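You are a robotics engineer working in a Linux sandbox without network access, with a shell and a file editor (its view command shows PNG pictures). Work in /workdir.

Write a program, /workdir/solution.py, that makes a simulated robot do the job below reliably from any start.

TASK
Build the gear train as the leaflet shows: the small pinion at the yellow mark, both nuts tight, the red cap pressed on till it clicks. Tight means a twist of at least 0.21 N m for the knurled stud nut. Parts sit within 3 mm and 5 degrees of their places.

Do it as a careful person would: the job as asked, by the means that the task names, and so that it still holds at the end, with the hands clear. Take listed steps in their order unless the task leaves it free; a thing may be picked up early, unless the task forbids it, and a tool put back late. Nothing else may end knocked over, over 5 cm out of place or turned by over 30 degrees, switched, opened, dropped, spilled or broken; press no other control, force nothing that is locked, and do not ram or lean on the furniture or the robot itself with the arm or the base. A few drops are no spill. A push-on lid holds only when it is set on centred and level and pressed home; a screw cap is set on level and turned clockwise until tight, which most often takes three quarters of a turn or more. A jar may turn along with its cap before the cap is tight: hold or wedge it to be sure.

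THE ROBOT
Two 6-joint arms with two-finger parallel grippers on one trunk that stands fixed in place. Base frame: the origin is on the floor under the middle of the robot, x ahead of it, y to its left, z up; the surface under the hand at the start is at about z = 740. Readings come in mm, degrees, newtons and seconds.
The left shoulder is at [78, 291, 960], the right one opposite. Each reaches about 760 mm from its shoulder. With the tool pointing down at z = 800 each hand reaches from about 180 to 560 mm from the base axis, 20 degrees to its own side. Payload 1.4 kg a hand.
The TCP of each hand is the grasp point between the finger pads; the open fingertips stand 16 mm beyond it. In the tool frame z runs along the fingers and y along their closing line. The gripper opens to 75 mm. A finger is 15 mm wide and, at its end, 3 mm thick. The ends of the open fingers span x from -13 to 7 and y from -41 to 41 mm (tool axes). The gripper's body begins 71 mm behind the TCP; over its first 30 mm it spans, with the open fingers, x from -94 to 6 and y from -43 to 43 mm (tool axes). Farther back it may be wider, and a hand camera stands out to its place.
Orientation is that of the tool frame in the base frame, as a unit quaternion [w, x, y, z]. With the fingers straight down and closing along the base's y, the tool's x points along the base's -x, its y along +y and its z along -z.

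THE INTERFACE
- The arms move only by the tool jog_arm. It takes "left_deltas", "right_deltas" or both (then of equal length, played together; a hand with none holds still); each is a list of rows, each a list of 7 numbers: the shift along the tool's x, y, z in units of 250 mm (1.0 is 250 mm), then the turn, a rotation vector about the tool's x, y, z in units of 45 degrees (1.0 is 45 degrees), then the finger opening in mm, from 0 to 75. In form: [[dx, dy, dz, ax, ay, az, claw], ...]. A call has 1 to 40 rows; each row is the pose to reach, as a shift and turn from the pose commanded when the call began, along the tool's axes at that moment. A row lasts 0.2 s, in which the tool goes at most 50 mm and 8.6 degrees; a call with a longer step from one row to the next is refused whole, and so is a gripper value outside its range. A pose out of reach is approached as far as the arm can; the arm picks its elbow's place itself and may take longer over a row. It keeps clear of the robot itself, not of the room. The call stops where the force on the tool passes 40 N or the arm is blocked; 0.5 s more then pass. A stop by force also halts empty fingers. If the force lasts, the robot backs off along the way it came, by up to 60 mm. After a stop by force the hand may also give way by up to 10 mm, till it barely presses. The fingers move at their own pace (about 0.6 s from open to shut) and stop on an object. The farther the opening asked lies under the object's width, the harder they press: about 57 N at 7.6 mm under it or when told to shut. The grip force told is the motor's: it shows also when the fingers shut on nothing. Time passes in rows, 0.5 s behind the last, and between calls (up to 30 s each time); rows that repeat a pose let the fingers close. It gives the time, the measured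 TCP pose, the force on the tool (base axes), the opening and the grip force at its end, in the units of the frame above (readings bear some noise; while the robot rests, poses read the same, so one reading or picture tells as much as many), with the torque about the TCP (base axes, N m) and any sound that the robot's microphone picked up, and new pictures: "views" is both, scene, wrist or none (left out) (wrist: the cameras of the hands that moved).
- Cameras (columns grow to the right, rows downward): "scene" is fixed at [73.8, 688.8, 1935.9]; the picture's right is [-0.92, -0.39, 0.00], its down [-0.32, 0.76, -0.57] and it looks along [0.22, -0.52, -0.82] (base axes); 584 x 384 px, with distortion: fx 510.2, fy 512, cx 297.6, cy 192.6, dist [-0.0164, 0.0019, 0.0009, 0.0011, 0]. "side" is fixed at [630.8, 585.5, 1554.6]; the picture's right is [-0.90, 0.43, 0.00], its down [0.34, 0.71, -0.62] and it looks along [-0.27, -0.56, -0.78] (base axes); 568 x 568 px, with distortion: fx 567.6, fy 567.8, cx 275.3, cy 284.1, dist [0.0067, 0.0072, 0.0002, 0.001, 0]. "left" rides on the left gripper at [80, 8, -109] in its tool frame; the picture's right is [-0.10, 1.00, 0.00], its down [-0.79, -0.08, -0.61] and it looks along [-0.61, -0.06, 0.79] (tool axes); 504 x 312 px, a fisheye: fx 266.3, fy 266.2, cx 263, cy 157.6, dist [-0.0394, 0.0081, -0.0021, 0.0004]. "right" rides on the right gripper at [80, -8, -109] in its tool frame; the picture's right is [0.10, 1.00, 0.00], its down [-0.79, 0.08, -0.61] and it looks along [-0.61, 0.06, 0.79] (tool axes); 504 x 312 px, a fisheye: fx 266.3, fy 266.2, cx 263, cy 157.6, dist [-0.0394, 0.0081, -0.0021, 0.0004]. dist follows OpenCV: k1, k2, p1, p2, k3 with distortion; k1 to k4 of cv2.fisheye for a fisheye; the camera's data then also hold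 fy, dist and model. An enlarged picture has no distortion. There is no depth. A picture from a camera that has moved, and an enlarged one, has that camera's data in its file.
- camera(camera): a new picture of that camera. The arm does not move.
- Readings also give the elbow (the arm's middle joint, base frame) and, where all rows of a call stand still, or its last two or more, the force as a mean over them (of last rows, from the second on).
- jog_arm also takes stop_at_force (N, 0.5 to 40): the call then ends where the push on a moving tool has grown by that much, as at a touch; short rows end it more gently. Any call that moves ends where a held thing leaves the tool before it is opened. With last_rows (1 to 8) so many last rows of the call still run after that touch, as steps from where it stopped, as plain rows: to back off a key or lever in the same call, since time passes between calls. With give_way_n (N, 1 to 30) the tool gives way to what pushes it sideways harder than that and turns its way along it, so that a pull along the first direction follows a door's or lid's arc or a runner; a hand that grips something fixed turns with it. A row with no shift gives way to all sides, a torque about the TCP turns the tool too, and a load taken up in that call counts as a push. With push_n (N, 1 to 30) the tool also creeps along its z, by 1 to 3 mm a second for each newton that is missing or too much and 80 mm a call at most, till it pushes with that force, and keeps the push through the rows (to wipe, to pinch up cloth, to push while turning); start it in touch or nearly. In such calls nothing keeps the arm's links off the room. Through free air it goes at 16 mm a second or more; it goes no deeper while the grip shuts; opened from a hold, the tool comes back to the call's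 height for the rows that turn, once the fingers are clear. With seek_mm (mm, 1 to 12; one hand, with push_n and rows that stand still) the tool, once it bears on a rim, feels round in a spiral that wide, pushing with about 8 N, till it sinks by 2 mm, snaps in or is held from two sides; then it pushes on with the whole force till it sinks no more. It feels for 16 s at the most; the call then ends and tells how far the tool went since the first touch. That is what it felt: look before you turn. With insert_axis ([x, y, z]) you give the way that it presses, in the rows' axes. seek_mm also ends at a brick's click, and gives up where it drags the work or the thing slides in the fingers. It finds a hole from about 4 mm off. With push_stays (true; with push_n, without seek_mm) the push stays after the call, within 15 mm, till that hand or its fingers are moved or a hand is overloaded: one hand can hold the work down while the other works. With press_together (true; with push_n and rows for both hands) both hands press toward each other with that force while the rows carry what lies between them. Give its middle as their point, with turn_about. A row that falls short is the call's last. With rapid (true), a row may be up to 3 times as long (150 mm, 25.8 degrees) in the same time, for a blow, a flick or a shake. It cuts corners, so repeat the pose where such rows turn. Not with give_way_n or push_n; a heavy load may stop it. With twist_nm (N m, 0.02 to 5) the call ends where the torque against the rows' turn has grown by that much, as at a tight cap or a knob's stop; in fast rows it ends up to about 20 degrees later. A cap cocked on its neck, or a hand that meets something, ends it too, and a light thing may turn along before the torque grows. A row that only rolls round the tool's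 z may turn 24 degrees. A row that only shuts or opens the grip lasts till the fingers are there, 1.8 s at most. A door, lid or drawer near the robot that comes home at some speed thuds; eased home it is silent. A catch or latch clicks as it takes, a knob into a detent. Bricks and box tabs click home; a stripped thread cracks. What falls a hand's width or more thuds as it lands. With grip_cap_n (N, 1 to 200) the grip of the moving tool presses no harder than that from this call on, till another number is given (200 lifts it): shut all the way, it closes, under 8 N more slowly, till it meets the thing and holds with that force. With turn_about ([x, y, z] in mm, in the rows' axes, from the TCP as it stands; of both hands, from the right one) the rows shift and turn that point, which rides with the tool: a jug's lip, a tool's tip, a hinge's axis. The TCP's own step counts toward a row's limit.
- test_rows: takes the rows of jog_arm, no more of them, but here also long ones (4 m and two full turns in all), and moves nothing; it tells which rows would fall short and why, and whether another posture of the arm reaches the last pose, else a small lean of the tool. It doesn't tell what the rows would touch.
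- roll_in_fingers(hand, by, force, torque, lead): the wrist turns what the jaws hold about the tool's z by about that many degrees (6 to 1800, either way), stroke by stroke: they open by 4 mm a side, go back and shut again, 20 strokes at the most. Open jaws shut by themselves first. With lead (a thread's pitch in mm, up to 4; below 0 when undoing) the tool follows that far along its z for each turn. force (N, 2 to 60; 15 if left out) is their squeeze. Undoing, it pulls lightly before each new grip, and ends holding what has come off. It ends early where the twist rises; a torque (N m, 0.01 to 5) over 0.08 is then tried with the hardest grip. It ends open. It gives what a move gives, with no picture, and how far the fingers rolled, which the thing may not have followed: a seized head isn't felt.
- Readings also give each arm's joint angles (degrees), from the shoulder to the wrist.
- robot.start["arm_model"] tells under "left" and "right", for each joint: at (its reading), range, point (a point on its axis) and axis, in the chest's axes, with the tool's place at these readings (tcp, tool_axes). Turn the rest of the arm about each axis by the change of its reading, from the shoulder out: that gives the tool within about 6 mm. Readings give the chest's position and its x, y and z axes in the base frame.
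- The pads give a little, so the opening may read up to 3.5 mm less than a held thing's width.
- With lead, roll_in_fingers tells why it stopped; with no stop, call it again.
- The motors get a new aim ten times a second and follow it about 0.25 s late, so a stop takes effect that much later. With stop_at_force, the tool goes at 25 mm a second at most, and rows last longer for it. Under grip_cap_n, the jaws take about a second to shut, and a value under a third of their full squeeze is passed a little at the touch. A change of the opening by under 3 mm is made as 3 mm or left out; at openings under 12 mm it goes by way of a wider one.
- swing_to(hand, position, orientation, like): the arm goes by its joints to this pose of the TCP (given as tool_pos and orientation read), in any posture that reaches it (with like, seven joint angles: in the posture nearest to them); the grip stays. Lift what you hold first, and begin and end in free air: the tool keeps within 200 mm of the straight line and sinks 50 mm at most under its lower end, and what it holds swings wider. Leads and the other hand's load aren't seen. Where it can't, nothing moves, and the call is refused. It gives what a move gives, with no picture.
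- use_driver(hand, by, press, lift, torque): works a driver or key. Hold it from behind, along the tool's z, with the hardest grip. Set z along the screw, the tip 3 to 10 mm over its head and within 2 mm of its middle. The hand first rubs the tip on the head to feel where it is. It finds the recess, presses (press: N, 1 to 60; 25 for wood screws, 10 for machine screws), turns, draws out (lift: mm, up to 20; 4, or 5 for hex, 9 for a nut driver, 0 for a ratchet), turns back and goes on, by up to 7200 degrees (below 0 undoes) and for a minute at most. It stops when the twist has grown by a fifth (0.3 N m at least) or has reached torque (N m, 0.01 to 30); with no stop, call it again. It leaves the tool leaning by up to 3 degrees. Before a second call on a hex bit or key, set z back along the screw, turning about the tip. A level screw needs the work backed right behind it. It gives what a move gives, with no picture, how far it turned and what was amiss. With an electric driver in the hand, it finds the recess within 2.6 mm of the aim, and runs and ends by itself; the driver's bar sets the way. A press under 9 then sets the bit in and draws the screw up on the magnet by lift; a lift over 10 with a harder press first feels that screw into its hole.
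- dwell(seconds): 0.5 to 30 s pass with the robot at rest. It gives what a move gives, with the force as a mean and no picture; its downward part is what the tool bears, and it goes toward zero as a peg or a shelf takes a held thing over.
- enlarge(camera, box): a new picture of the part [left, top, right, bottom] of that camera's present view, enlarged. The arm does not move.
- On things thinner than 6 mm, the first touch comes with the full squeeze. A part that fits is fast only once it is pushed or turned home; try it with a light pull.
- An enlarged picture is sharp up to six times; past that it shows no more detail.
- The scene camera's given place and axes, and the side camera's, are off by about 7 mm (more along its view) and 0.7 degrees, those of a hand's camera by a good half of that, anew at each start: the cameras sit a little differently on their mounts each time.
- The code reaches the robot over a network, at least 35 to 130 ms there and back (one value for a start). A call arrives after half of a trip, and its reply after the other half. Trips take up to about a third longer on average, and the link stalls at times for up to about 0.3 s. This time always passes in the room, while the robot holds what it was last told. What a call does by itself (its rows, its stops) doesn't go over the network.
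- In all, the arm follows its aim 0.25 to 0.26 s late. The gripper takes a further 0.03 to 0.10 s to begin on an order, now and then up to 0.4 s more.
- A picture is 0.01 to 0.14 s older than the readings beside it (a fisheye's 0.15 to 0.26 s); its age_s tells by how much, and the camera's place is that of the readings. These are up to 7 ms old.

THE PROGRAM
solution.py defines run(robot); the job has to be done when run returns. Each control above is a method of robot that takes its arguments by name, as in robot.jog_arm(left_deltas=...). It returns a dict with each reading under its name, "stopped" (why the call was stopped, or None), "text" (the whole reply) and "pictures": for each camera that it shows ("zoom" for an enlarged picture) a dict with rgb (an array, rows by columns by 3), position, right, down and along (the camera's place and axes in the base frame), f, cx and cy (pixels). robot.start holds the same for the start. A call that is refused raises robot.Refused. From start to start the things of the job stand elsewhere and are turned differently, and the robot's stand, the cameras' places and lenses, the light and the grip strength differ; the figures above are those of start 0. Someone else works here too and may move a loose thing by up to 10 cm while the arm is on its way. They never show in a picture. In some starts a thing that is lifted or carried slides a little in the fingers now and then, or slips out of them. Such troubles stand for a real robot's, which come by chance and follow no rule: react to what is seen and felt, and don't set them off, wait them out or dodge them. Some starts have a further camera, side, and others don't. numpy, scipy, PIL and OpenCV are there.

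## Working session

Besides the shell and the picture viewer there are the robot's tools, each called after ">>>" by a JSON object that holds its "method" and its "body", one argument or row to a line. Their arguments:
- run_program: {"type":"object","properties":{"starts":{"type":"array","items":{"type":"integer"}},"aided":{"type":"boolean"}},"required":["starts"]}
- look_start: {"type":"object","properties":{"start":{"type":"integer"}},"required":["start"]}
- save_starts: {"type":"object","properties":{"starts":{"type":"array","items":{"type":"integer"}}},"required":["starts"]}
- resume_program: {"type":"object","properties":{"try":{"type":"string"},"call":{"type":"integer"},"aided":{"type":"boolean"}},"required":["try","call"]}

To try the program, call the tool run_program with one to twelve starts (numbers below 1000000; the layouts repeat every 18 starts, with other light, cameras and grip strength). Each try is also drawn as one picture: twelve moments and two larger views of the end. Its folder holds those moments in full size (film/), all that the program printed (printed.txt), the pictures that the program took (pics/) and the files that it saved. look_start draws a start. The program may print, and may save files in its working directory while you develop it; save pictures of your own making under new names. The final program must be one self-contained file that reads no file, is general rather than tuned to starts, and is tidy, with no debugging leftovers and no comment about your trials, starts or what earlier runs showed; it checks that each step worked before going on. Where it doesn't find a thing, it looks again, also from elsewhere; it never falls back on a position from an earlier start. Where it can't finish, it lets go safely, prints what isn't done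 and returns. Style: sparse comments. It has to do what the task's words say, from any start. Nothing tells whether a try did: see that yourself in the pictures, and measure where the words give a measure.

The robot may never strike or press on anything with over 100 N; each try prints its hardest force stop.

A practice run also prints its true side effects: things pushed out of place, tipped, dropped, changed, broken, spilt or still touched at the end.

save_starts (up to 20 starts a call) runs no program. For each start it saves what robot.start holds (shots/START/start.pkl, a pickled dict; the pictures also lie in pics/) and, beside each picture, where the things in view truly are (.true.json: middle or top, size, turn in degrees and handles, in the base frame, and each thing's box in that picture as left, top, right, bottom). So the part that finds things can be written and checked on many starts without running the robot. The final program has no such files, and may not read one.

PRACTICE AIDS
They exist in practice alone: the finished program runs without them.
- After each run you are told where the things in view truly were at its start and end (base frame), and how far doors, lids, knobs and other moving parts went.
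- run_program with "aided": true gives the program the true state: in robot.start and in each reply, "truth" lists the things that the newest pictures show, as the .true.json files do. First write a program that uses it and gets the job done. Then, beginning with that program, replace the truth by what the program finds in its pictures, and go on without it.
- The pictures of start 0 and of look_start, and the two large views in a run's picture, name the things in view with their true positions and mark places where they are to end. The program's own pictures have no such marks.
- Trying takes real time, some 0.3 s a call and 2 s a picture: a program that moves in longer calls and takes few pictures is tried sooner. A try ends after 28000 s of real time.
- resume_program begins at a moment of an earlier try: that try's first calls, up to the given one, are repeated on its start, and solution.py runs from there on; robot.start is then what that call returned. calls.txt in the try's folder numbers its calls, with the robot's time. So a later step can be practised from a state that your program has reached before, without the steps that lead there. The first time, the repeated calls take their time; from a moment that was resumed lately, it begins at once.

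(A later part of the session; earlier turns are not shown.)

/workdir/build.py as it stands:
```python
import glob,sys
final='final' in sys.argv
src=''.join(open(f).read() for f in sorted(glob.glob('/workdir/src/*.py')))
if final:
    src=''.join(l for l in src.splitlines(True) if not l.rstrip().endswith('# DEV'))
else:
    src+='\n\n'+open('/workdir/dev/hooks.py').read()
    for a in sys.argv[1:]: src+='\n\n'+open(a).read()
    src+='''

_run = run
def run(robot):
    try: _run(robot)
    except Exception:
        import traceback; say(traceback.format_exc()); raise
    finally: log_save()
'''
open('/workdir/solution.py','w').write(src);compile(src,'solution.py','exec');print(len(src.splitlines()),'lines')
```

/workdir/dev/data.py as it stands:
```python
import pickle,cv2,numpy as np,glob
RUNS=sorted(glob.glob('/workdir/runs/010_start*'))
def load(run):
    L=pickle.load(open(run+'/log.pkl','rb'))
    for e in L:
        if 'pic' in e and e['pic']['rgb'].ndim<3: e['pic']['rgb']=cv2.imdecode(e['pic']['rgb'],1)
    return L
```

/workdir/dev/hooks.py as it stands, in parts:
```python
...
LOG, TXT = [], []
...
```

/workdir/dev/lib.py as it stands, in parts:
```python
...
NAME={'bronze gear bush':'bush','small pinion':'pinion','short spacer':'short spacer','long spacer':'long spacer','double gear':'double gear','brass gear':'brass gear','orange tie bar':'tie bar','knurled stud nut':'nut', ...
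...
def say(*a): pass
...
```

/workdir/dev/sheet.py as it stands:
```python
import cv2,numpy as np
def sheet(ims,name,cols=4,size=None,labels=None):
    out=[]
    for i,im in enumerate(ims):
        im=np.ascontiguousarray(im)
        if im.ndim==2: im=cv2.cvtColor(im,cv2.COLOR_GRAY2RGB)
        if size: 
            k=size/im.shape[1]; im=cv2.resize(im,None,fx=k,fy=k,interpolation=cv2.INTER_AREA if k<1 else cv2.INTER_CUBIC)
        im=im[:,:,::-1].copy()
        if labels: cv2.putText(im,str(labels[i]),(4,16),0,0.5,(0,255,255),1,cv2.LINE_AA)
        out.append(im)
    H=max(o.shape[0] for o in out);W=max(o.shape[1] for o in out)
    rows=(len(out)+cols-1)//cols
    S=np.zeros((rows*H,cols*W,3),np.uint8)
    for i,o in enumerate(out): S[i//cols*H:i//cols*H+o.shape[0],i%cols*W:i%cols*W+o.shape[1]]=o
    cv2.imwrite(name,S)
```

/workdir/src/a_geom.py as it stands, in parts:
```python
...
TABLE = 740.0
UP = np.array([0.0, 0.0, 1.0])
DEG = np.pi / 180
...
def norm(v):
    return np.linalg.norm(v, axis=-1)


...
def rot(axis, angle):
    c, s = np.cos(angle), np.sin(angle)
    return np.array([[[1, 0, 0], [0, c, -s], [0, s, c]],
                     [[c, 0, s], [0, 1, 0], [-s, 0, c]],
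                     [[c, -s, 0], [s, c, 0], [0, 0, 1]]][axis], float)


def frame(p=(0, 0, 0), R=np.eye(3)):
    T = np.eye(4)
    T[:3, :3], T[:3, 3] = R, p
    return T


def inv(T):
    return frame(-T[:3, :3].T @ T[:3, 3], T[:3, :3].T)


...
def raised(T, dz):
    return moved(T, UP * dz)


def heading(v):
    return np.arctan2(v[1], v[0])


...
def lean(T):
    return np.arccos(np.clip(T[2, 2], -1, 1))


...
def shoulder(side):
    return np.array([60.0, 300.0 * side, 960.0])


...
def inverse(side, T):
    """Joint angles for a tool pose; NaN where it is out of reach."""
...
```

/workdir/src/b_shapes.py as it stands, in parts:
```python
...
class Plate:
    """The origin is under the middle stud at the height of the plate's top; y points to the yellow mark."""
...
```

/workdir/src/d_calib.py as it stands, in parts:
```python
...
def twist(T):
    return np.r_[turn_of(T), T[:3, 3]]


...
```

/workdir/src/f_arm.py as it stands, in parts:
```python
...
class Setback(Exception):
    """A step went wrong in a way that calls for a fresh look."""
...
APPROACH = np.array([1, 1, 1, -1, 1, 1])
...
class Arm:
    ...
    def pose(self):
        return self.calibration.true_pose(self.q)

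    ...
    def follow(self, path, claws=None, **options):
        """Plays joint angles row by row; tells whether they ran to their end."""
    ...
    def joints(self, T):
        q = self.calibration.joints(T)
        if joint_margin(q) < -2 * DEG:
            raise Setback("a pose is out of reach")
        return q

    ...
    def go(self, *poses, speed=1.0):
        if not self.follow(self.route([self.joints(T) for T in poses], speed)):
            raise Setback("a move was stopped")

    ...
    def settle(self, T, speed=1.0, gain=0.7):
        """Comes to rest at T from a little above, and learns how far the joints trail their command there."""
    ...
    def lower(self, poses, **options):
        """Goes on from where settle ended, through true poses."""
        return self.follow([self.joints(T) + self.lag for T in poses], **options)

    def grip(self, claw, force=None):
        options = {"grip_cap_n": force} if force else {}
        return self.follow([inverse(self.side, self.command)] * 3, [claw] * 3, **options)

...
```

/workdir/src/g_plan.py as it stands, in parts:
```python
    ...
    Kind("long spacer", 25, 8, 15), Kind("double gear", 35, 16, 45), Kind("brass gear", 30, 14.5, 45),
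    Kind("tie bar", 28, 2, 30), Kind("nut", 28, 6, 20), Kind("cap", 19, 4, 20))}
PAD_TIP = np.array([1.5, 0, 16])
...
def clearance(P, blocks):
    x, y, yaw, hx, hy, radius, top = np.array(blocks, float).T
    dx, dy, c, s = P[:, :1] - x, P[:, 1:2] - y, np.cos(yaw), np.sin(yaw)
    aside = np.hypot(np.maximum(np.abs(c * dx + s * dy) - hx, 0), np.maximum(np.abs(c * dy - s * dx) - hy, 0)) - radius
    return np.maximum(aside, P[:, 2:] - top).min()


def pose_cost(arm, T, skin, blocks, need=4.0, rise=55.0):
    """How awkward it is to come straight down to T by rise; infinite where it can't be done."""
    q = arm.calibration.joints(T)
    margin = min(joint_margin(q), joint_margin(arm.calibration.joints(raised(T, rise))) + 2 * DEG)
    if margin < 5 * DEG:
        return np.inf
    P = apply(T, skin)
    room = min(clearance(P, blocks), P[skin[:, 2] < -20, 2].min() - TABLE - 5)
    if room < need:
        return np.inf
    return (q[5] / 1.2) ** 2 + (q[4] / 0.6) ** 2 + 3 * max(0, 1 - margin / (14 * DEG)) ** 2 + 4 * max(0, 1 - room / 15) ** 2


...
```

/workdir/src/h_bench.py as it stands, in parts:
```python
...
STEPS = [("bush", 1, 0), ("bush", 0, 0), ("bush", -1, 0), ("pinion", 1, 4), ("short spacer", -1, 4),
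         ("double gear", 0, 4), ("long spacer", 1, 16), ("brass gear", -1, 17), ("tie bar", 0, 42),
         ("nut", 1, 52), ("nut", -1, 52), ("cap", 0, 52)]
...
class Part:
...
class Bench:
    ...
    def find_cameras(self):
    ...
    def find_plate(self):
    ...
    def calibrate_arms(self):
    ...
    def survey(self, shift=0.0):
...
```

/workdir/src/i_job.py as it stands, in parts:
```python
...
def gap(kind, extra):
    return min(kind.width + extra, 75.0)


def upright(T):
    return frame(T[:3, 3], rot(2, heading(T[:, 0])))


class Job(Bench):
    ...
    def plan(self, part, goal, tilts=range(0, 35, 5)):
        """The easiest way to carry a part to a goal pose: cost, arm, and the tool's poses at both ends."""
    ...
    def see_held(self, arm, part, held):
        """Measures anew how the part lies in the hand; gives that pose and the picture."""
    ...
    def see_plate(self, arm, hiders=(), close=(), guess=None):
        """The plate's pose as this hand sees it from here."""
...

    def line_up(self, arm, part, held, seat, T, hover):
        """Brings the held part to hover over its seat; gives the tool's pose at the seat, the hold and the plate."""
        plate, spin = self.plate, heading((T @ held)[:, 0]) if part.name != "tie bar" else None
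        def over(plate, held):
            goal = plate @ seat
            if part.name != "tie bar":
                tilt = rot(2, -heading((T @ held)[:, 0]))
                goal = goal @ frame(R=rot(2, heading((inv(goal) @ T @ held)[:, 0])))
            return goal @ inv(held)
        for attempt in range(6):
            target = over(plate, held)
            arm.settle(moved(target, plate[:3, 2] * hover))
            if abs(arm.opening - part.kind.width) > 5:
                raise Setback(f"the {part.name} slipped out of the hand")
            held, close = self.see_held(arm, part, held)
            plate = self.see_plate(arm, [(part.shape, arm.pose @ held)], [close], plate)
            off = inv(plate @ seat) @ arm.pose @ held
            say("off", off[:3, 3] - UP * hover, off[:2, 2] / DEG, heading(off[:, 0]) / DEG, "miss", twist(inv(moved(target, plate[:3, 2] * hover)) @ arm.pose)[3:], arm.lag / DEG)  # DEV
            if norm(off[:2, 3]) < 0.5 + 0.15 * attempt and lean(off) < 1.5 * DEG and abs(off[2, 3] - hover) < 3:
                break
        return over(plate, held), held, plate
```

```bash
cd /workdir && python - <<'E'
s=open('src/i_job.py').read()
i=s.index('    def line_up(')
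s=s[:i]+'''    def line_up(self, arm, part, held, seat, T, hover):
        """Brings the held part to hover over its seat; gives the seat as this hand sees it, and the hold."""
        plate = self.plate
        if part.name != "tie bar":
            seat = frame(seat[:3, 3], upright(inv(plate) @ T @ held)[:3, :3])
        for attempt in range(6):
            target = plate @ raised(seat, hover) @ inv(held)
            arm.settle(target)
            if abs(arm.opening - part.kind.width) > 5:
                raise Setback(f"the {part.name} slipped out of the hand")
            before, (held, close) = held, self.see_held(arm, part, held)
            if part.name != "tie bar":
                seat = seat @ frame(R=upright(inv(before) @ held)[:3, :3])
            plate = self.see_plate(arm, [(part.shape, arm.pose @ held)], [close], plate)
            off = inv(plate @ seat) @ arm.pose @ held
            say("off", off[:3, 3] - UP * hover, off[:2, 2] / DEG, heading(off[:, 0]) / DEG, "miss", twist(inv(target) @ arm.pose)[3:], arm.lag / DEG)  # DEV
            error = norm(off[:2, 3]) + (52 * abs(heading(off[:, 0])) if part.name == "tie bar" else 0)
            if error < 0.5 + 0.15 * attempt and lean(off) < 1.5 * DEG and abs(off[2, 3] - hover) < 3:
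                break
        return plate @ seat, held

    def slide_on(self, arm, part, seat, held, stages):
        """Lowers the held part in stages of (aim, height it must get under), wriggling where it is held up."""
        def tool(height, shift=(0, 0), spin=0.0):
            return seat @ frame([*shift, height], rot(2, spin)) @ inv(held)

        def height():
            off = inv(seat) @ arm.pose @ held
            say("   at", off[:3, 3], off[:2, 2] / DEG, arm.force)  # DEV
            return off[2, 3]

        last = height()
        for aim, limit in stages:
            arm.lower([tool(h) for h in np.linspace(last, aim, 2 + int((last - aim) / 4))[1:]] + [tool(aim)])
            last = aim
            for size in (3.5, 6.0, None):
                if height() < limit:
                    break
                if size is None:
                    return False
                say("WRIGGLE", part.name, aim, size)  # DEV
                t = np.linspace(0, 1, 27)
                radius, spin = size * np.interp(t, [0, 0.1, 0.9, 1], [0.3, 0.5, 1, 0]), np.sin(4 * np.pi * t) * size * DEG
                arm.lower([tool(aim - 3, r * np.array([np.cos(a), np.sin(a)]), s * (1.4 if part.shape.pitch else 0.5))
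                           for r, a, s in zip(radius, 6 * np.pi * t, spin)] + [tool(aim)])
        return True

    def let_go(self, arm, part):
        arm.lower([arm.pose] * 2)
        arm.grip(gap(part.kind, 10))
        here = arm.pose
        arm.follow([arm.joints(raised(here, h)) - arm.lag * (APPROACH * [0, 1, 1, 1, 0, 0] != 0) + arm.lag * [1, 0, 0, 0, 1, 1] for h in (3, 8, 16, 28, 40, 50, 55)])

    def free_spots(self, part):
        """Poses on the bare table within easy reach, nearest first."""
        blocks, size = self.blocks(part), part.shape.radius
        places = [np.array([x, y, TABLE]) for x in np.arange(250, min(self.plate[0, 3] + 130, 540) - size, 30) for y in range(-420, 421, 30)]
        places = [p for p in [part.place] + places if clearance(p[None] - UP * 100, blocks) > size + 22]
        places.sort(key=lambda p: norm(p - part.place) + 2 * abs(min(norm((p - shoulder(s))[:2]) for s in (-1, 1)) - 380))
        yaws = np.array([-90, 90, -120, 120, -60, 60]) * DEG if part.name == "tie bar" else [heading(part.pose[:, 0])]
        return [frame(p, rot(2, a)) for p in places[:25] for a in yaws]

    def staging(self, part, goal):
        """A plan to put a part down where it can be taken as the goal requires."""
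        best, origin = (np.inf,), part.pose
        for k, spot in enumerate(self.free_spots(part)):
            first = self.plan(part, spot, range(0, 55, 5))
            if np.isfinite(first[0]):
                part.pose = spot
                best = min(best, (first[0] + 2 * self.plan(part, goal)[0], *first[1:], spot), key=lambda b: b[0])
                part.pose = origin
            if np.isfinite(best[0]) and k >= 5:
                break
        return best
'''
open('src/i_job.py','w').write(s)
E
cat > dev/t24.py <<'E'
from lib import *
import json
def bench(k):
    class R: start=pickle.load(open(f'/workdir/shots/{k}/start.pkl','rb'))
    b=Job(R);seen={}
    for f in glob.glob(f'shots/{k}/pics/*.true.json'):
        for t in json.load(open(f))['things']: seen[t['name'],tuple(t['centre'])]=t
    th=list(seen.values());C=[t['centre'] for t in th if 'quad' in t['name']][0];b.plate=frame([*C[:2],Plate.level])
    b.loose=[Part(NAME[t['name']],frame([*t['centre'][:2],TABLE],rot(2,t['yaw']*DEG))) for t in th if t['name'] in NAME];return b
if __name__=='__main__':
  for k in range(int(sys.argv[1]),18,2):
    b=bench(k);out=[];t0=time.time()
    for name,stud,z in STEPS:
        seat=frame([0,52*stud,z],rot(2,-90*DEG));opts=[(b.plan(p,b.plate@seat),p) for p in b.loose if p.name==name]
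        if not opts: out.append('?');b.fitted.append(Part(name,seat));continue
        pl,part=min(opts,key=lambda o:o[0][0]);s=''
        if not np.isfinite(pl[0]):
            st=b.staging(part,b.plate@seat)
            if np.isfinite(st[0]): s='[%s%.0f]'%(st[1].name[0],np.arccos(-st[2][2,2])/DEG);part.pose=st[4];pl=b.plan(part,b.plate@seat)
        out.append(s+('%s%.0f:%.0f'%(pl[1].name[0],np.arccos(-pl[2][2,2])/DEG,pl[0]) if np.isfinite(pl[0]) else 'NONE'))
        b.loose.remove(part);part.pose=seat;b.fitted.append(part)
    print(k,b.plate[:2,3],' '.join(out),'%.0fs'%(time.time()-t0))
E
(python dev/t24.py 0 & python dev/t24.py 1; wait) | sort -n
```

```text
0 [405. -50.] l20:1 r30:3 l30:3 l15:2 l15:3 l15:0 l10:2 r15:0 NONE l15:2 r20:2 r15:3 7s
1 [355.   0.] r20:1 l15:2 l10:2 l15:2 l15:3 r15:0 l15:1 r10:1 NONE l15:2 l15:2 r15:3 7s
2 [455.   0.] l20:1 l20:1 r20:1 r15:2 r15:3 r15:0 l20:2 r15:0 NONE l15:2 [l40]l20:2 r15:3 9s
3 [ 305. -100.] r20:1 l15:1 r0:4 l15:2 l15:3 r15:2 l15:1 r15:1 NONE l15:2 r15:2 r15:3 6s
4 [405. -50.] l20:1 r20:1 r20:1 l15:2 r20:3 r15:0 l15:1 r15:0 NONE l15:2 l30:4 r15:3 7s
5 [355.   0.] l20:1 r20:1 l15:2 r15:2 l15:3 r15:1 l15:1 r10:1 NONE l15:2 l15:2 r15:3 7s
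6 [405.   0.] l20:1 r20:1 r20:1 l15:2 l15:3 r15:0 r15:1 r15:0 NONE l15:2 l15:2 r15:3 7s
7 [405. -50.] l20:1 l20:1 r20:1 l15:2 l15:3 r15:0 r15:1 r15:0 NONE l15:2 l20:2 r15:3 7s
8 [355. -50.] l20:1 l0:4 [l40]l20:1 r15:2 r15:3 r15:0 l15:1 r15:0 NONE l15:2 l15:2 r15:3 5s
9 [ 355. -100.] l20:1 r20:1 r0:4 l15:2 r15:3 l15:0 r15:1 r15:1 NONE l15:2 r15:2 r15:3 6s
10 [ 405. -100.] r20:1 r20:1 r20:1 l15:2 l25:3 r15:0 l15:1 r15:1 NONE r15:2 l25:3 r15:3 7s
11 [505. -50.] l20:1 r20:1 l30:3 l20:2 l30:4 r15:0 l20:1 r15:1 NONE l20:2 [l30]r15:2 r15:3 5s
12 [455.  50.] l20:1 l20:1 l20:1 l15:2 l20:3 r15:0 l15:2 r15:0 NONE l15:2 l20:2 r20:3 7s
13 [355. 100.] l20:1 r20:1 r15:3 l15:2 l15:3 r15:0 l15:1 r15:0 NONE l15:2 l15:2 r15:3 8s
14 [405. 100.] l20:1 l20:1 l20:1 l15:2 l15:3 r15:0 l15:1 r15:0 NONE l15:2 l15:2 r25:4 7s
15 [405. -50.] l20:1 r20:1 l20:1 r15:2 r15:3 r15:0 l15:1 r15:0 NONE l15:2 l20:2 r15:3 8s
16 [455. -50.] l20:1 l20:1 r20:1 l20:2 r25:4 r15:0 l20:2 r15:1 NONE l15:2 l25:3 r15:3 7s
17 [405.   0.] l20:1 r20:1 r20:1 l15:2 l15:3 r15:0 l15:1 r15:0 NONE l15:2 l20:2 r15:3 7s
```

```bash
cd /workdir && sed -i 's/Kind("tie bar", 28, 2, 30)/Kind("tie bar", 28, 3, 30)/; s/blocks, need=4.0, rise=55.0/blocks, need=2.5, rise=55.0/' src/g_plan.py && (python dev/t24.py 0 & python dev/t24.py 1; wait) | sort -n | cut -d' ' -f1,11- ; cat > dev/x2.py <<'E'
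def quick(robot):
    b = Job(robot); truth = robot.start['truth']
    LOG.append(dict(kind='start', truth=truth))
    b.find_cameras(); b.find_plate(); b.calibrate_arms()
    C = [t['centre'] for t in truth if 'quad' in t['name']][0]; G = frame([*b.plate[:2, 3], 0], b.plate[:3, :3]) @ inv(frame([*C[:2], 0]))
    b.loose = [Part(NAME[t['name']], G @ frame([*t['centre'][:2], TABLE], rot(2, t['yaw'] * DEG))) for t in truth if t['name'] in NAME]
    return b

def screw_test(b, arm, part, seat, held):
    def tool(h, spin): return seat @ frame([0, 0, h], rot(2, spin * DEG)) @ inv(held)
    def state(tag):
        off = inv(seat) @ arm.pose @ held; tq = arm.reply[arm.name + '_torque']
        say('   nut', tag, off[:3, 3], 'spin %.1f' % (heading(off[:, 0]) / DEG), 'tq', tq, 'f', arm.force, 'j7lag %.2f' % ((inverse(arm.side, arm.command) - arm.q)[5] / DEG), arm.opening, arm.reply[arm.name + '_grasp_force']); return off[2, 3], tq[2]
    for h in (15, 12, 9, 6, 3): arm.lower([tool(h, 0)] * 2); z, _ = state('down %d' % h)
    at = 0; tight = 0
    for k in range(40):
        for to in ((-45,) if k == 0 else (0, -45)):
            n = int(abs(to - at) / 6) + 1
            arm.lower([tool(z - 5, a) for a in np.linspace(at, to, n + 1)[1:]] + [tool(z - 5, to)]); at = to
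            z, tq = state('stroke %d' % k)
            if abs(tq) > 0.15: tight += 1
        if tight >= 2: break
        arm.lower([tool(z, at)] * 2); arm.grip(38)
        arm.lower([tool(z, a) for a in np.linspace(at, 45, 15)[1:]] + [tool(z, 45)]); at = 45
        arm.grip(0, 12); z, _ = state('regrip')
    print('nut strokes', k, z, tq)

def run(robot):
    b = quick(robot)
    for name, stud, z in STEPS:
        seat = frame([0, 52 * stud, z], rot(2, -90 * DEG))
        for attempt in range(5):
            try:
                opts = [(b.plan(p, b.plate @ seat), p) for p in b.loose if p.name == name]
                pl, part = min(opts, key=lambda o: o[0][0])
                if not np.isfinite(pl[0]):
                    cost, arm, pick, place, spot = b.staging(part, b.plate @ seat); say('STAGE', name, arm.name, spot[:2, 3])
                    held = b.pick(arm, part, pick)
                    goal = spot if name == 'tie bar' else upright(place @ held); goal[2, 3] = TABLE
                    arm.settle(raised(goal, 30) @ inv(held)); arm.lower([raised(goal, h) @ inv(held) for h in (26, 20, 14, 8, 3, -1, -5, -5)])
                    part.pose = upright(arm.pose @ held); b.let_go(arm, part); continue
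                cost, arm, pick, place = pl
                say('PLAN', name, cost, arm.name, np.degrees(arm.joints(pick)), np.degrees(arm.joints(place)), np.arccos(-pick[2, 2]) / DEG)
                held = b.pick(arm, part, pick); break
            except Setback as e:
                say('SETBACK', e); print(e); arm.go(raised(arm.pose, 30)); arm.grip(75); b.survey()
        b.loose.remove(part)
        top = Plate.studs[stud] - z if name != 'tie bar' else 66 - z
        S, held = b.line_up(arm, part, held, seat, place, top + 5)
        edges = {'bush': [top], 'tie bar': [top], 'double gear': [38, 12], 'nut': [], 'cap': []}.get(name, [42 - z])
        if name == 'nut': screw_test(b, arm, part, S, held); ok = True
        elif name == 'cap':
            for h in (10, 7, 4, 1, -3, -8, -14, -20, -26, -32, -40, -48):
                arm.lower([raised(S, h) @ inv(held)] * 2); say('  cap', h, (inv(S) @ arm.pose @ held)[:3, 3], arm.force)
                if 'click' in arm.reply['text']: print('click at', h); break
        else: ok = b.slide_on(arm, part, S, held, [(e - 8, e - 3.5) for e in edges] + [(-6, 1.8)])
        arm.lower([arm.pose] * 2)
        try:
            held2, close = b.see_held(arm, part, held); plate2 = b.see_plate(arm, [(part.shape, arm.pose @ held2)], [close], S @ inv(frame(seat[:3, 3], rot(2, heading(S[:, 0]) - heading(b.plate[:, 0])))))
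            off = inv(plate2 @ frame(seat[:3, 3])) @ arm.pose @ held2; fw = rot(2, heading(-arm.pose[:, 0])); say('SEATED', name, fw.T @ off[:3, 3], fw.T @ off[:3, 2] / DEG)
        except Setback as e: say('SETBACK', e); off = inv(b.plate) @ S
        b.let_go(arm, part)
        part.pose = frame(seat[:3, 3], upright(off)[:3, :3]); b.fitted.append(part)
        if not ok: print('stuck', name); break
E
python build.py dev/x2.py
```

```text
0 r15:0 r10:5 l15:2 r20:2 r15:3 1s
1 r15:0 l15:1 r10:1 r10:6 l15:2 l15:2 r15:3 2s
2 r15:0 l20:2 r15:0 r10:6 l15:2 [l40]l20:2 r15:3 3s
3 l15:1 r15:1 r10:5 l15:2 r15:2 r15:3 2s
4 r15:0 r10:5 l15:2 l30:4 r15:3 2s
5 r15:1 l15:1 r10:1 r15:4 l15:2 l15:2 r15:3 2s
6 r15:0 r15:1 r15:0 [r10]r10:5 l15:2 l15:2 r15:3 2s
7 r15:0 r5:8 l15:2 l20:2 r15:3 2s
8 r15:0 NONE l15:2 l15:2 r15:3 5s
9 r15:1 r15:1 r10:4 l15:2 r15:2 r15:3 2s
10 l15:1 r15:1 r10:5 r15:2 l25:3 r15:3 2s
11 r15:1 NONE l20:2 [l30]r15:2 r15:3 5s
12 l15:2 r15:0 r20:7 l15:2 l20:2 r20:3 1s
13 r15:0 r10:5 l15:2 l15:2 r15:3 2s
14 r15:0 r20:5 l15:2 l15:2 r25:4 2s
15 r15:0 r10:6 l15:2 l20:2 r15:3 2s
16 r15:1 [r10]r10:6 l15:2 l25:3 r15:3 2s
17 r15:0 l15:1 r15:0 r10:5 l15:2 l20:2 r15:3 2s
1338 lines
```

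>>> {"method": "run_program", "body": {
  "starts": [19,23,25,30],
  "aided": true
}}

```text
start 19: the program crashed; ended at 462 s after 246 calls; force stops 0; side effects: none; picture: runs/014_start19/film.png
truly, at the start (base frame, mm): bronze gear bush middle [243.0, 338.0, 761.0], turned -56.0 degrees; bronze gear bush middle [254.0, 77.0, 761.0], turned -40.0 degrees; bronze gear bush middle [253.0, 285.0, 761.0], turned 18.0 degrees; small pinion middle [338.0, 226.0, 746.0], turned 132.0 degrees; short spacer middle [450.0, 16.0, 746.0], turned -11.0 degrees; long spacer middle [461.0, 121.0, 752.0], turned 171.0 degrees; double gear middle [294.0, -203.0, 758.0], turned -141.0 degrees; brass gear middle [291.0, -344.0, 752.0], turned -7.0 degrees; orange tie bar middle [398.0, -276.0, 745.0], turned -87.0 degrees; knurled stud nut middle [507.0, 161.0, 749.0], turned -91.0 degrees; knurled stud nut middle [416.0, 237.0, 749.0], turned 2.0 degrees; red dust cap middle [471.0, -198.0, 748.0], turned -13.0 degrees; green gear quadrant middle [355.0, 0.0, 784.0], turned -90.0 degrees
truly, at the end (base frame, mm): bronze gear bush middle [355.0, -52.0, 783.0], turned -171.0 degrees; bronze gear bush middle [355.0, 52.0, 783.0], turned -61.0 degrees; bronze gear bush middle [355.0, 0.0, 783.0], turned 24.0 degrees; small pinion middle [355.0, 52.0, 772.0], turned 87.0 degrees; short spacer middle [355.0, -51.0, 772.0], turned -25.0 degrees; long spacer middle [355.0, 52.0, 790.0], turned 170.0 degrees; double gear middle [355.0, 0.0, 784.0], turned -112.0 degrees; brass gear middle [276.0, -340.0, 752.0], turned -5.0 degrees; orange tie bar middle [398.0, -276.0, 745.0], turned -87.0 degrees; knurled stud nut middle [507.0, 161.0, 749.0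], turned -91.0 degrees; knurled stud nut middle [416.0, 237.0, 749.0], turned 2.0 degrees; red dust cap middle [471.0, -198.0, 748.0], turned -13.0 degrees; green gear quadrant middle [355.0, 0.0, 784.0], turned -90.0 degrees; leaflet middle [600.0, -97.0, 873.0], turned -90.0 degrees
the long spacer is not where it was seen
Traceback (most recent call last):
  File "solution.py", line 1335, in run
    try: _run(robot)
         ~~~~^^^^^^^
  File "solution.py", line 1315, in run
    S, held = b.line_up(arm, part, held, seat, place, top + 5)
              ~~~~~~~~~^^^^^^^^^^^^^^^^^^^^^^^^^^^^^^^^^^^^^^^
  File "solution.py", line 1171, in line_up
    arm.settle(target)
    ~~~~~~~~~~^^^^^^^^
  File "solution.py", line 761, in settle
    raise Setback("a move was stopped")
<run_path>.Setback: a move was stopped

start 23: the program crashed; ended at 368 s after 165 calls; force stops 0; side effects: none; picture: runs/014_start23/film.png
truly, at the start (base frame, mm): bronze gear bush middle [256.0, 78.0, 761.0], turned -109.0 degrees; bronze gear bush middle [257.0, 370.0, 761.0], turned 12.0 degrees; bronze gear bush middle [416.0, 450.0, 761.0], turned 21.0 degrees; small pinion middle [257.0, 158.0, 746.0], turned -83.0 degrees; short spacer middle [343.0, 244.0, 746.0], turned 66.0 degrees; long spacer middle [449.0, 116.0, 752.0], turned 9.0 degrees; double gear middle [257.0, -238.0, 758.0], turned 8.0 degrees; brass gear middle [245.0, -384.0, 752.0], turned -88.0 degrees; orange tie bar middle [482.0, -88.0, 745.0], turned -126.0 degrees; knurled stud nut middle [448.0, 172.0, 749.0], turned 112.0 degrees; knurled stud nut middle [418.0, 245.0, 749.0], turned -113.0 degrees; red dust cap middle [436.0, -201.0, 748.0], turned 133.0 degrees; green gear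 quadrant middle [355.0, 0.0, 784.0], turned -90.0 degrees
truly, at the end (base frame, mm): bronze gear bush middle [355.0, 52.0, 783.0], turned -121.0 degrees; bronze gear bush middle [355.0, -52.0, 783.0], turned -102.0 degrees; bronze gear bush middle [355.0, 0.0, 783.0], turned -48.0 degrees; small pinion middle [355.0, 52.0, 772.0], turned -23.0 degrees; short spacer middle [338.0, 244.0, 746.0], turned 64.0 degrees; long spacer middle [449.0, 116.0, 752.0], turned 9.0 degrees; double gear middle [257.0, -238.0, 758.0], turned 8.0 degrees; brass gear middle [245.0, -384.0, 752.0], turned -88.0 degrees; orange tie bar middle [482.0, -88.0, 745.0], turned -126.0 degrees; knurled stud nut middle [448.0, 172.0, 749.0], turned 112.0 degrees; knurled stud nut middle [418.0, 245.0, 749.0], turned -113.0 degrees; red dust cap middle [436.0, -201.0, 748.0], turned 133.0 degrees; green gear quadrant middle [355.0, 0.0, 784.0], turned -90.0 degrees; leaflet middle [706.0, 20.0, 873.0], turned -100.0 degrees
the pinion is not where it was seen
Traceback (most recent call last):
  File "solution.py", line 1335, in run
    try: _run(robot)
         ~~~~^^^^^^^
  File "solution.py", line 1315, in run
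    S, held = b.line_up(arm, part, held, seat, place, top + 5)
              ~~~~~~~~~^^^^^^^^^^^^^^^^^^^^^^^^^^^^^^^^^^^^^^^
  File "solution.py", line 1171, in line_up
    arm.settle(target)
    ~~~~~~~~~~^^^^^^^^
  File "solution.py", line 761, in settle
    raise Setback("a move was stopped")
<run_path>.Setback: a move was stopped

start 25: the program crashed; ended at 117 s after 52 calls; force stops 0; side effects: none; picture: runs/014_start25/film.png
truly, at the start (base frame, mm): bronze gear bush middle [291.0, 208.0, 761.0], turned 48.0 degrees; bronze gear bush middle [499.0, -26.0, 761.0], turned 132.0 degrees; bronze gear bush middle [345.0, 110.0, 761.0], turned -41.0 degrees; small pinion middle [456.0, 137.0, 746.0], turned -122.0 degrees; short spacer middle [471.0, 331.0, 746.0], turned -138.0 degrees; long spacer middle [263.0, 102.0, 752.0], turned -54.0 degrees; double gear middle [358.0, -267.0, 758.0], turned 170.0 degrees; brass gear middle [315.0, -385.0, 752.0], turned -135.0 degrees; orange tie bar middle [472.0, -270.0, 745.0], turned 71.0 degrees; knurled stud nut middle [519.0, 208.0, 749.0], turned 149.0 degrees; knurled stud nut middle [547.0, 292.0, 749.0], turned -76.0 degrees; red dust cap middle [468.0, -400.0, 748.0], turned -1.0 degrees; green gear quadrant middle [405.0, -50.0, 784.0], turned -90.0 degrees; leaflet middle [685.0, -61.0, 873.0], turned -91.0 degrees
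truly, at the end (base frame, mm): bronze gear bush middle [291.0, 208.0, 761.0], turned 48.0 degrees; bronze gear bush middle [405.0, 2.0, 783.0], turned 128.0 degrees; bronze gear bush middle [289.0, 123.0, 751.0], turned -107.0 degrees; small pinion middle [456.0, 137.0, 746.0], turned -122.0 degrees; short spacer middle [471.0, 331.0, 746.0], turned -138.0 degrees; long spacer middle [263.0, 102.0, 752.0], turned -54.0 degrees; double gear middle [358.0, -267.0, 758.0], turned 170.0 degrees; brass gear middle [315.0, -385.0, 752.0], turned -135.0 degrees; orange tie bar middle [472.0, -270.0, 745.0], turned 71.0 degrees; knurled stud nut middle [519.0, 208.0, 749.0], turned 149.0 degrees; knurled stud nut middle [547.0, 292.0, 749.0], turned -76.0 degrees; red dust cap middle [468.0, -400.0, 748.0], turned -1.0 degrees; green gear quadrant middle [405.0, -50.0, 784.0], turned -90.0 degrees; leaflet middle [685.0, -61.0, 873.0], turned -91.0 degrees
Traceback (most recent call last):
  File "solution.py", line 1335, in run
    try: _run(robot)
         ~~~~^^^^^^^
  File "solution.py", line 1315, in run
    S, held = b.line_up(arm, part, held, seat, place, top + 5)
              ~~~~~~~~~^^^^^^^^^^^^^^^^^^^^^^^^^^^^^^^^^^^^^^^
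  File "solution.py", line 1171, in line_up
    arm.settle(target)
    ~~~~~~~~~~^^^^^^^^
  File "solution.py", line 761, in settle
    raise Setback("a move was stopped")
<run_path>.Setback: a move was stopped

start 30: the program crashed; ended at 439 s after 193 calls; force stops 0; side effects: gear cluster is still touched; picture: runs/014_start30/film.png
truly, at the start (base frame, mm): bronze gear bush middle [564.0, 97.0, 761.0], turned 170.0 degrees; bronze gear bush middle [400.0, 381.0, 761.0], turned -96.0 degrees; bronze gear bush middle [352.0, 297.0, 761.0], turned -155.0 degrees; small pinion middle [351.0, 210.0, 746.0], turned -48.0 degrees; short spacer middle [617.0, 328.0, 746.0], turned -137.0 degrees; long spacer middle [511.0, 200.0, 752.0], turned -46.0 degrees; double gear middle [373.0, -235.0, 758.0], turned 90.0 degrees; brass gear middle [430.0, -368.0, 752.0], turned 159.0 degrees; orange tie bar middle [527.0, -202.0, 745.0], turned 90.0 degrees; knurled stud nut middle [599.0, 191.0, 749.0], turned 132.0 degrees; knurled stud nut middle [505.0, 352.0, 749.0], turned -17.0 degrees; red dust cap middle [596.0, -167.0, 748.0], turned -116.0 degrees; green gear quadrant middle [455.0, 50.0, 784.0], turned -90.0 degrees
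truly, at the end (base frame, mm): bronze gear bush middle [455.0, 102.0, 783.0], turned 165.0 degrees; bronze gear bush middle [455.0, -2.0, 783.0], turned -147.0 degrees; bronze gear bush middle [455.0, 50.0, 783.0], turned 170.0 degrees; small pinion middle [455.0, 102.0, 772.0], turned -45.0 degrees; short spacer middle [455.0, -2.0, 772.0], turned 174.0 degrees; long spacer middle [511.0, 200.0, 752.0], turned -46.0 degrees; double gear middle [325.0, -313.0, 759.0], turned 91.0 degrees; brass gear middle [430.0, -368.0, 752.0], turned 159.0 degrees; orange tie bar middle [527.0, -202.0, 745.0], turned 90.0 degrees; knurled stud nut middle [599.0, 191.0, 749.0], turned 132.0 degrees; knurled stud nut middle [505.0, 352.0, 749.0], turned -17.0 degrees; red dust cap middle [596.0, -167.0, 748.0], turned -116.0 degrees; green gear quadrant middle [455.0, 50.0, 784.0], turned -90.0 degrees
a pose is out of reach
the double gear is not where it was seen
Traceback (most recent call last):
  File "solution.py", line 1335, in run
    try: _run(robot)
         ~~~~^^^^^^^
  File "solution.py", line 1315, in run
    S, held = b.line_up(arm, part, held, seat, place, top + 5)
              ~~~~~~~~~^^^^^^^^^^^^^^^^^^^^^^^^^^^^^^^^^^^^^^^
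  File "solution.py", line 1171, in line_up
    arm.settle(target)
    ~~~~~~~~~~^^^^^^^^
  File "solution.py", line 758, in settle
    path = self.route([self.joints(V) + self.lag for V in self.way_to(T)] + [run_up], speed)
                       ~~~~~~~~~~~^^^
  File "solution.py", line 727, in joints
    raise Setback("a pose is out of reach")
<run_path>.Setback: a pose is out of reach
```

```bash
cd /workdir && for s in 19 23 25 30; do echo == $s; grep -v "^  *File\|^    [a-z~ ^]*[(=~^]\|^Trace" runs/014_start$s/trace.txt | tail -12 | cut -c1-330; done; grep -h "SEATED\|WRIG\|gripped" runs/014_start*/trace.txt | cut -c1-120
```

```text
== 19
  445 c239 p103 PLAN brass gear 0.51 right [-11.07  16.15 140.49  15.7   -1.92   0.25] [ 39.4   34.69  98.64  39.38  -6.03 -21.13] 10.00
  454 c242 p104 loose brass gear 0.28 0.88 [-0.67 -1.15  1.  ] 1.00 [ 0.14 -0.   -0.3 ]
  459 c244 p104 at grasp [-0.58  0.73 -0.87] [-0.7 -0.8  2.4]
  460 c245 p104 gripped 29.60 44.10
  462 c246 p104   reply right stopped in row 5 (right hand): the held thing left the tool; the commanded pose is now the measured one ['stopped in row 5 (right hand): the held thing left the tool; the commanded pose is now the measured one']
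  462 c246 p104 Traceback (most recent call last):
    try: _run(robot)
    S, held = b.line_up(arm, part, held, seat, place, top + 5)
    arm.settle(target)
    raise Setback("a move was stopped")
<run_path>.Setback: a move was stopped

== 23
  351 c159 p62 PLAN short spacer 2.63 left [ -9.93  21.83 135.66   7.9    1.94  -0.42] [-49.37  46.02  84.01  34.68   2.31  -0.55] 15.00
  361 c162 p63 loose short spacer 0.29 0.90 [-0.21 -1.31 -0.07] -0.07 [-1.23 -0.09  0.22]
  363 c163 p63 at grasp [-1.89  0.28 -0.69] [-0.3  0.5  1. ]
  366 c164 p63 gripped 23.60 13.30
  368 c165 p63   reply left stopped in row 7 (left hand): the held thing left the tool; the commanded pose is now the measured one ['stopped in row 7 (left hand): the held thing left the tool; the commanded pose is now the measured one']
  368 c165 p63 Traceback (most recent call last):
    try: _run(robot)
    S, held = b.line_up(arm, part, held, seat, place, top + 5)
    arm.settle(target)
    raise Setback("a move was stopped")
<run_path>.Setback: a move was stopped

== 25
  101 c46 p19 PLAN bush 1.23 left [-34.43  22.12 129.07   6.84   0.43  -3.33] [-45.79  45.86  81.56  30.42   0.5   -3.31] 20.00
  106 c48 p20 loose bush 0.29 0.96 [1.43 1.88 0.18] 0.18 [-0.16  0.18 -0.56]
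  111 c50 p20 at grasp [0.92 0.5  0.26] [-0.1  0.8 -0.7]
  115 c51 p20 gripped 15.50 15.10
  117 c52 p20   reply left stopped in row 8 (left hand): the held thing left the tool; the commanded pose is now the measured one ['heard: thud', 'stopped in row 8 (left hand): the held thing left the tool; the commanded pose is now the measured one']
  117 c52 p20 Traceback (most recent call last):
    try: _run(robot)
    S, held = b.line_up(arm, part, held, seat, place, top + 5)
    arm.settle(target)
    raise Setback("a move was stopped")
<run_path>.Setback: a move was stopped

== 30
  424 c187 p76 survey 7 tie bar 532,-199 0.27; brass gear 434,-369 0.23; double gear 330,-315 0.19; long spacer 510,203 0.27; nut 501,356 0.26; nut 599,194 0.25; cap 598,-165 0.24;
  424 c187 p76 PLAN double gear 0.13 right [ -3.76  16.27 139.68  10.28  -0.15   4.52] [ 40.95  64.58  45.85  55.55  -5.8  -15.37] 15.00
  432 c190 p77 loose double gear 0.22 0.89 [0.42 1.52 1.47] 1.47 [-0.02 -0.18  0.29]
  437 c192 p77 at grasp [0.04 0.11 0.2 ] [0.6 0.5 1.3]
  439 c193 p77 gripped 35.10 43.20
  439 c193 p77 Traceback (most recent call last):
    try: _run(robot)
    S, held = b.line_up(arm, part, held, seat, place, top + 5)
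    arm.settle(target)
    raise Setback("a pose is out of reach")
<run_path>.Setback: a pose is out of reach

   71 c31 p13 gripped 15.30 16.60
   92 c48 p23 SEATED bush [ 0.01  0.13 -0.04] [ 0.38  0.02 57.29]
  115 c57 p24 gripped 15.30 16.50
  143 c80 p38 SEATED bush [-0.31  0.05  0.29] [ 0.27  0.37 57.29]
  162 c88 p39 gripped 15.60 14.40
  191 c109 p51 SEATED bush [-0.35  0.04  0.31] [ 0.12  0.26 57.3 ]
  210 c117 p52 gripped 34.70 16.00
  225 c127 p58 WRIGGLE pinion 30 3.50
  253 c139 p60 gripped 24.10 14.40
  271 c153 p68 SEATED short spacer [ 0.24  0.21 -0.86] [ 1.82  0.33 57.27]
  293 c162 p69 gripped 35.00 43.80
  316 c180 p79 SEATED double gear [-0.11  0.2   0.09] [-0.11  0.1  57.3 ]
  420 c219 p93 gripped 24.50 12.40
  440 c236 p103 SEATED long spacer [-0.26  0.21  0.17] [ 0.17  0.47 57.29]
  460 c245 p104 gripped 29.60 44.10
   73 c31 p13 gripped 15.40 16.30
   88 c42 p19 SEATED bush [-0.14 -0.01  0.01] [ 0.48  0.16 57.29]
  110 c51 p20 gripped 15.50 16.90
  130 c65 p28 SEATED bush [-0.23  0.09  0.34] [ 0.24  0.03 57.3 ]
  151 c74 p29 gripped 15.40 16.40
  171 c86 p35 SEATED bush [-0.25  0.01  0.31] [ 0.08  0.22 57.3 ]
  286 c125 p49 gripped 34.40 16.60
  322 c136 p50 gripped 34.60 16.50
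  346 c156 p62 SEATED pinion [ 0.4   0.17 -0.12] [ 0.14  0.12 57.3 ]
  366 c164 p63 gripped 23.60 13.30
   81 c32 p13 gripped 15.40 14.50
   96 c43 p19 SEATED bush [-0.29 -0.05  0.26] [ 0.41  0.34 57.29]
  115 c51 p20 gripped 15.50 15.10
   82 c32 p13 gripped 15.20 16.40
   97 c43 p19 SEATED bush [-0.11  0.04  0.23] [ 0.07  0.45 57.29]
  115 c51 p20 gripped 15.30 15.50
  129 c61 p26 WRIGGLE bush 53.10 3.50
  140 c66 p28 SEATED bush [-0.17 -0.13  0.49] [ 0.01  0.63 57.29]
  159 c74 p29 gripped 15.30 15.60
  183 c91 p39 SEATED bush [-0.15 -0.02  0.24] [ 0.17  0.36 57.29]
  201 c99 p40 gripped 34.70 16.20
  217 c110 p46 SEATED pinion [ 0.5   0.44 -0.01] [ 0.07  0.17 57.3 ]
  318 c146 p59 gripped 23.90 15.40
  332 c154 p63 SEATED short spacer [-0.94  0.23  0.73] [ 0.68  0.64 57.29]
  439 c193 p77 gripped 35.10 43.20
```

```bash
cd /workdir && grep -A14 "PLAN pinion" runs/014_start23/trace.txt | cut -c1-200 | head -40; echo; grep -B1 -A8 "PLAN short" runs/014_start30/trace.txt | cut -c1-200 | head -30; grep -B8 -A4 WRIG runs/014_start30/trace.txt runs/014_start19/trace.txt -h | cut -c1-170
```

```text
  176 c89 p35 PLAN pinion 1.94 right [68.04 55.78 71.15 33.98 -0.12  7.69] [51.14 43.89 87.48 29.67 -2.63 -1.88] 15.00
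  189 c92 p36 loose pinion 0.06 0.09 [-9.04  5.46  0.06] 0.06 [ 0.05 -0.01  0.03]
  189 c92 p36 SETBACK the pinion is not where it was seen
  263 c119 p48 survey 9 tie bar 473,-97 0.30; brass gear 230,-391 0.28; double gear 244,-242 0.26; short spacer 341,240 0.28; nut 444,163 0.26; long spacer 443,109 0.25; cap 423,-208 0.24; nut 416,239
  263 c119 p48 STAGE pinion left [250.  60.]
  278 c122 p49 loose pinion 0.20 0.99 [-1.65 -1.6   1.03] 1.03 [ 0.96 -0.2   0.28]
  284 c124 p49 at grasp [-0.14 -0.23 -0.48] [-0.3 -0.5  1.5]
  286 c125 p49 gripped 34.40 16.60
  301 c130 p49 PLAN pinion 3.00 right [ 62.5   38.92 103.86  18.16  -1.51   2.45] [51.14 43.89 87.48 29.67 -2.63 -1.88] 15.00
  314 c133 p50 loose pinion 0.28 0.95 [-1.21  0.92  0.58] -0.15 [ 0.03 -0.17  0.31]
  319 c135 p50 at grasp [-0.65  0.25 -0.44] [ 0.2 -0.2  0.4]
  322 c136 p50 gripped 34.60 16.50
  327 c138 p51 held pinion 0.22 0.98 [-1.12  0.15 -2.49] [ 0.05 -0.05  0.17] 34.60
  327 c139 p52 plate 0.83 744 [-0.84  0.08 -0.75] [0.23 0.02 0.09]
  327 c139 p52 off [-0.04 -0.68  1.78] [0.62 0.22] -0.24 miss [ 1.24 -0.15  1.15] [ 0.19  0.52  0.35 -0.29  0.17  0.33]
  330 c141 p53 held pinion 0.22 0.98 [-0.05 -0.02  0.11] [ 0.    0.   -0.02] 34.60
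  330 c142 p54 plate 0.82 719 [0.16 0.15 0.33] [ 0.09 -0.04 -0.05]
  330 c142 p54 off [-0.9  -0.34 -2.46] [ 0.01 -0.08] 0.05 miss [ 1.28 -0.61  1.68] [ 0.28  0.59 -0.09  0.13  0.26  0.4 ]
  333 c144 p55 held pinion 0.22 0.98 [ 0.05  0.02 -0.07] [0.01 0.   0.03] 34.60
  333 c145 p56 plate 0.82 744 [-0.45 -0.21 -0.22] [-0.04  0.2   0.04]
  333 c145 p56 off [0.89 0.26 1.02] [-0.08 -0.08] -0.13 miss [-0.8   0.44 -0.51] [ 0.3   0.46  0.24 -0.15  0.4   0.32]
  336 c147 p57 held pinion 0.22 0.99 [-0.04 -0.02  0.07] [-0.01  0.   -0.03] 34.60
  336 c148 p58 plate 0.83 720 [ 0.13  0.37 -0.13] [ 0.05 -0.13 -0.  ]

  217 c110 p46 SEATED pinion [ 0.5   0.44 -0.01] [ 0.07  0.17 57.3 ]
  221 c113 p46 PLAN short spacer 2.88 left [ 2.67 68.33 48.   42.57 -0.54  0.85] [-37.2   49.6   78.21  31.49   3.68  11.77] 20.00
  221 c113 p46 SETBACK a pose is out of reach
  302 c141 p58 survey 8 double gear 376,-238 0.28; tie bar 531,-199 0.27; brass gear 434,-369 0.24; long spacer 511,204 0.28; short spacer 612,334 0.26; nut 500,356 0.25; nut 598,195 0.25; cap 598,-16
  302 c141 p58 PLAN short spacer 2.88 left [ 2.88 66.91 50.86 41.14 -0.54  0.85] [-37.2   49.6   78.21  31.49   3.68  11.77] 20.00
  310 c143 p59 loose short spacer 0.29 0.92 [ 1.88 -0.56 -1.79] -1.79 [-0.85 -0.15  0.3 ]
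  315 c145 p59 at grasp [ 1.44  0.25 -0.89] [0.5 0.3 0.9]
  318 c146 p59 gripped 23.90 15.40
  326 c148 p60 held short spacer 0.22 0.96 [-0.53  0.09 -2.07] [ 0.14 -0.89 -0.05] 23.80
  326 c149 p61 plate 0.82 654 [-0.29 -0.25  0.44] [-0.01  0.13  0.18]
  326 c149 p61 off [-0.1   0.19  1.36] [-0.72 -0.05] -0.19 miss [-0.28 -0.04  0.42] [ 0.29  0.73  0.37 -0.2   0.33  0.39]
  326 c149 p61    at [-0.1   0.19 68.46] [-0.72 -0.05] [-0.5 -0.3 -0.2]
  329 c150 p61    at [-0.3  -0.27 29.85] [-0.04  0.41] [-0.1 -0.2  0.2]
  124 c56 p23 held bush 0.26 0.96 [ 0.01  0.02 -0.05] [-0.05  0.02  0.02] 15.30
  124 c57 p24 plate 0.84 628 [-0.24 -0.2  -0.15] [-0.05  0.03 -0.03]
  124 c57 p24 off [ 0.74 -1.45 -1.88] [-0.39  0.18] -0.04 miss [1.71 0.81 1.55] [ 0.25  0.64 -0.25 -0.09  0.43  0.28]
  128 c59 p25 held bush 0.26 0.96 [-0.01 -0.   -0.02] [ 0.   -0.06 -0.  ] 15.30
  128 c60 p26 plate 0.86 640 [ 0.08 -0.26  0.25] [ 0.04 -0.03 -0.09]
  128 c60 p26 off [ 0.47  0.52 -1.71] [-0.05 -0.16] -0.01 miss [ 0.49 -0.81  1.4 ] [ 0.29  0.56 -0.35  0.08  0.34  0.28]
  128 c60 p26    at [ 0.47  0.52 64.39] [-0.05 -0.16] [ 1.3 -1.3 -0.5]
  129 c61 p26    at [-0.02 -0.15 57.98] [ 0.06 -0.18] [-0.7 -0.5  0.6]
  129 c61 p26 WRIGGLE bush 53.10 3.50
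  135 c62 p26    at [ 0.57  0.03 46.26] [-0.66 -0.41] [-1.3  1.2 -0.8]
  139 c63 p26    at [ 1.13  0.87 -0.27] [-0.76 -0.29] [-0.5  0.8  4.5]
  140 c65 p27 held bush 0.23 0.93 [-0.21  0.07 -0.03] [-0.12 -0.4   0.05] 15.30
  140 c66 p28 plate 0.91 464 [-0.87 -0.71 -0.46] [-0.    0.1  -0.08]
--
  219 c122 p55 held pinion 0.23 0.98 [-0.08  0.01  0.13] [-0.07 -0.01 -0.03] 34.70
  219 c123 p56 plate 0.83 585 [-0.01  0.24  0.16] [0.13 0.08 0.09]
  219 c123 p56 off [-0.5  -0.71 -1.18] [-0.11 -0.03] 0.18 miss [-0.5   0.35  0.95] [ 0.2   0.54 -0.01 -0.11  0.41  0.38]
  222 c125 p57 held pinion 0.23 0.98 [ 0.01  0.   -0.01] [-0.02 -0.    0.03] 34.70
  222 c126 p58 plate 0.81 617 [-0.11 -0.11  0.14] [-0.06 -0.05 -0.  ]
  222 c126 p58 off [0.16 0.54 1.85] [ 0.06 -0.04] 0.01 miss [-0.01 -0.5  -1.98] [ 0.2   0.79 -0.06 -0.25  0.34  0.4 ]
  222 c126 p58    at [ 0.16  0.54 68.95] [ 0.06 -0.04] [-0.8 -0.8 -0.9]
  225 c127 p58    at [-0.19 -1.58 37.36] [0.17 0.15] [-0.3 -0.3  7.2]
  225 c127 p58 WRIGGLE pinion 30 3.50
  231 c128 p58    at [-0.33 -0.36 23.69] [ 0.31 -0.47] [-0.1  0.4 -2. ]
  234 c129 p58    at [-1.45  0.31  0.47] [ 0.13 -0.69] [0.1 0.3 5.7]
  235 c131 p59 held pinion 0.09 0.76 [-0.31  0.06 -0.82] [-0.12  1.2  -0.52] 34.70
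  235 c131 p59 SETBACK the pinion does not lie in the hand as it should
```

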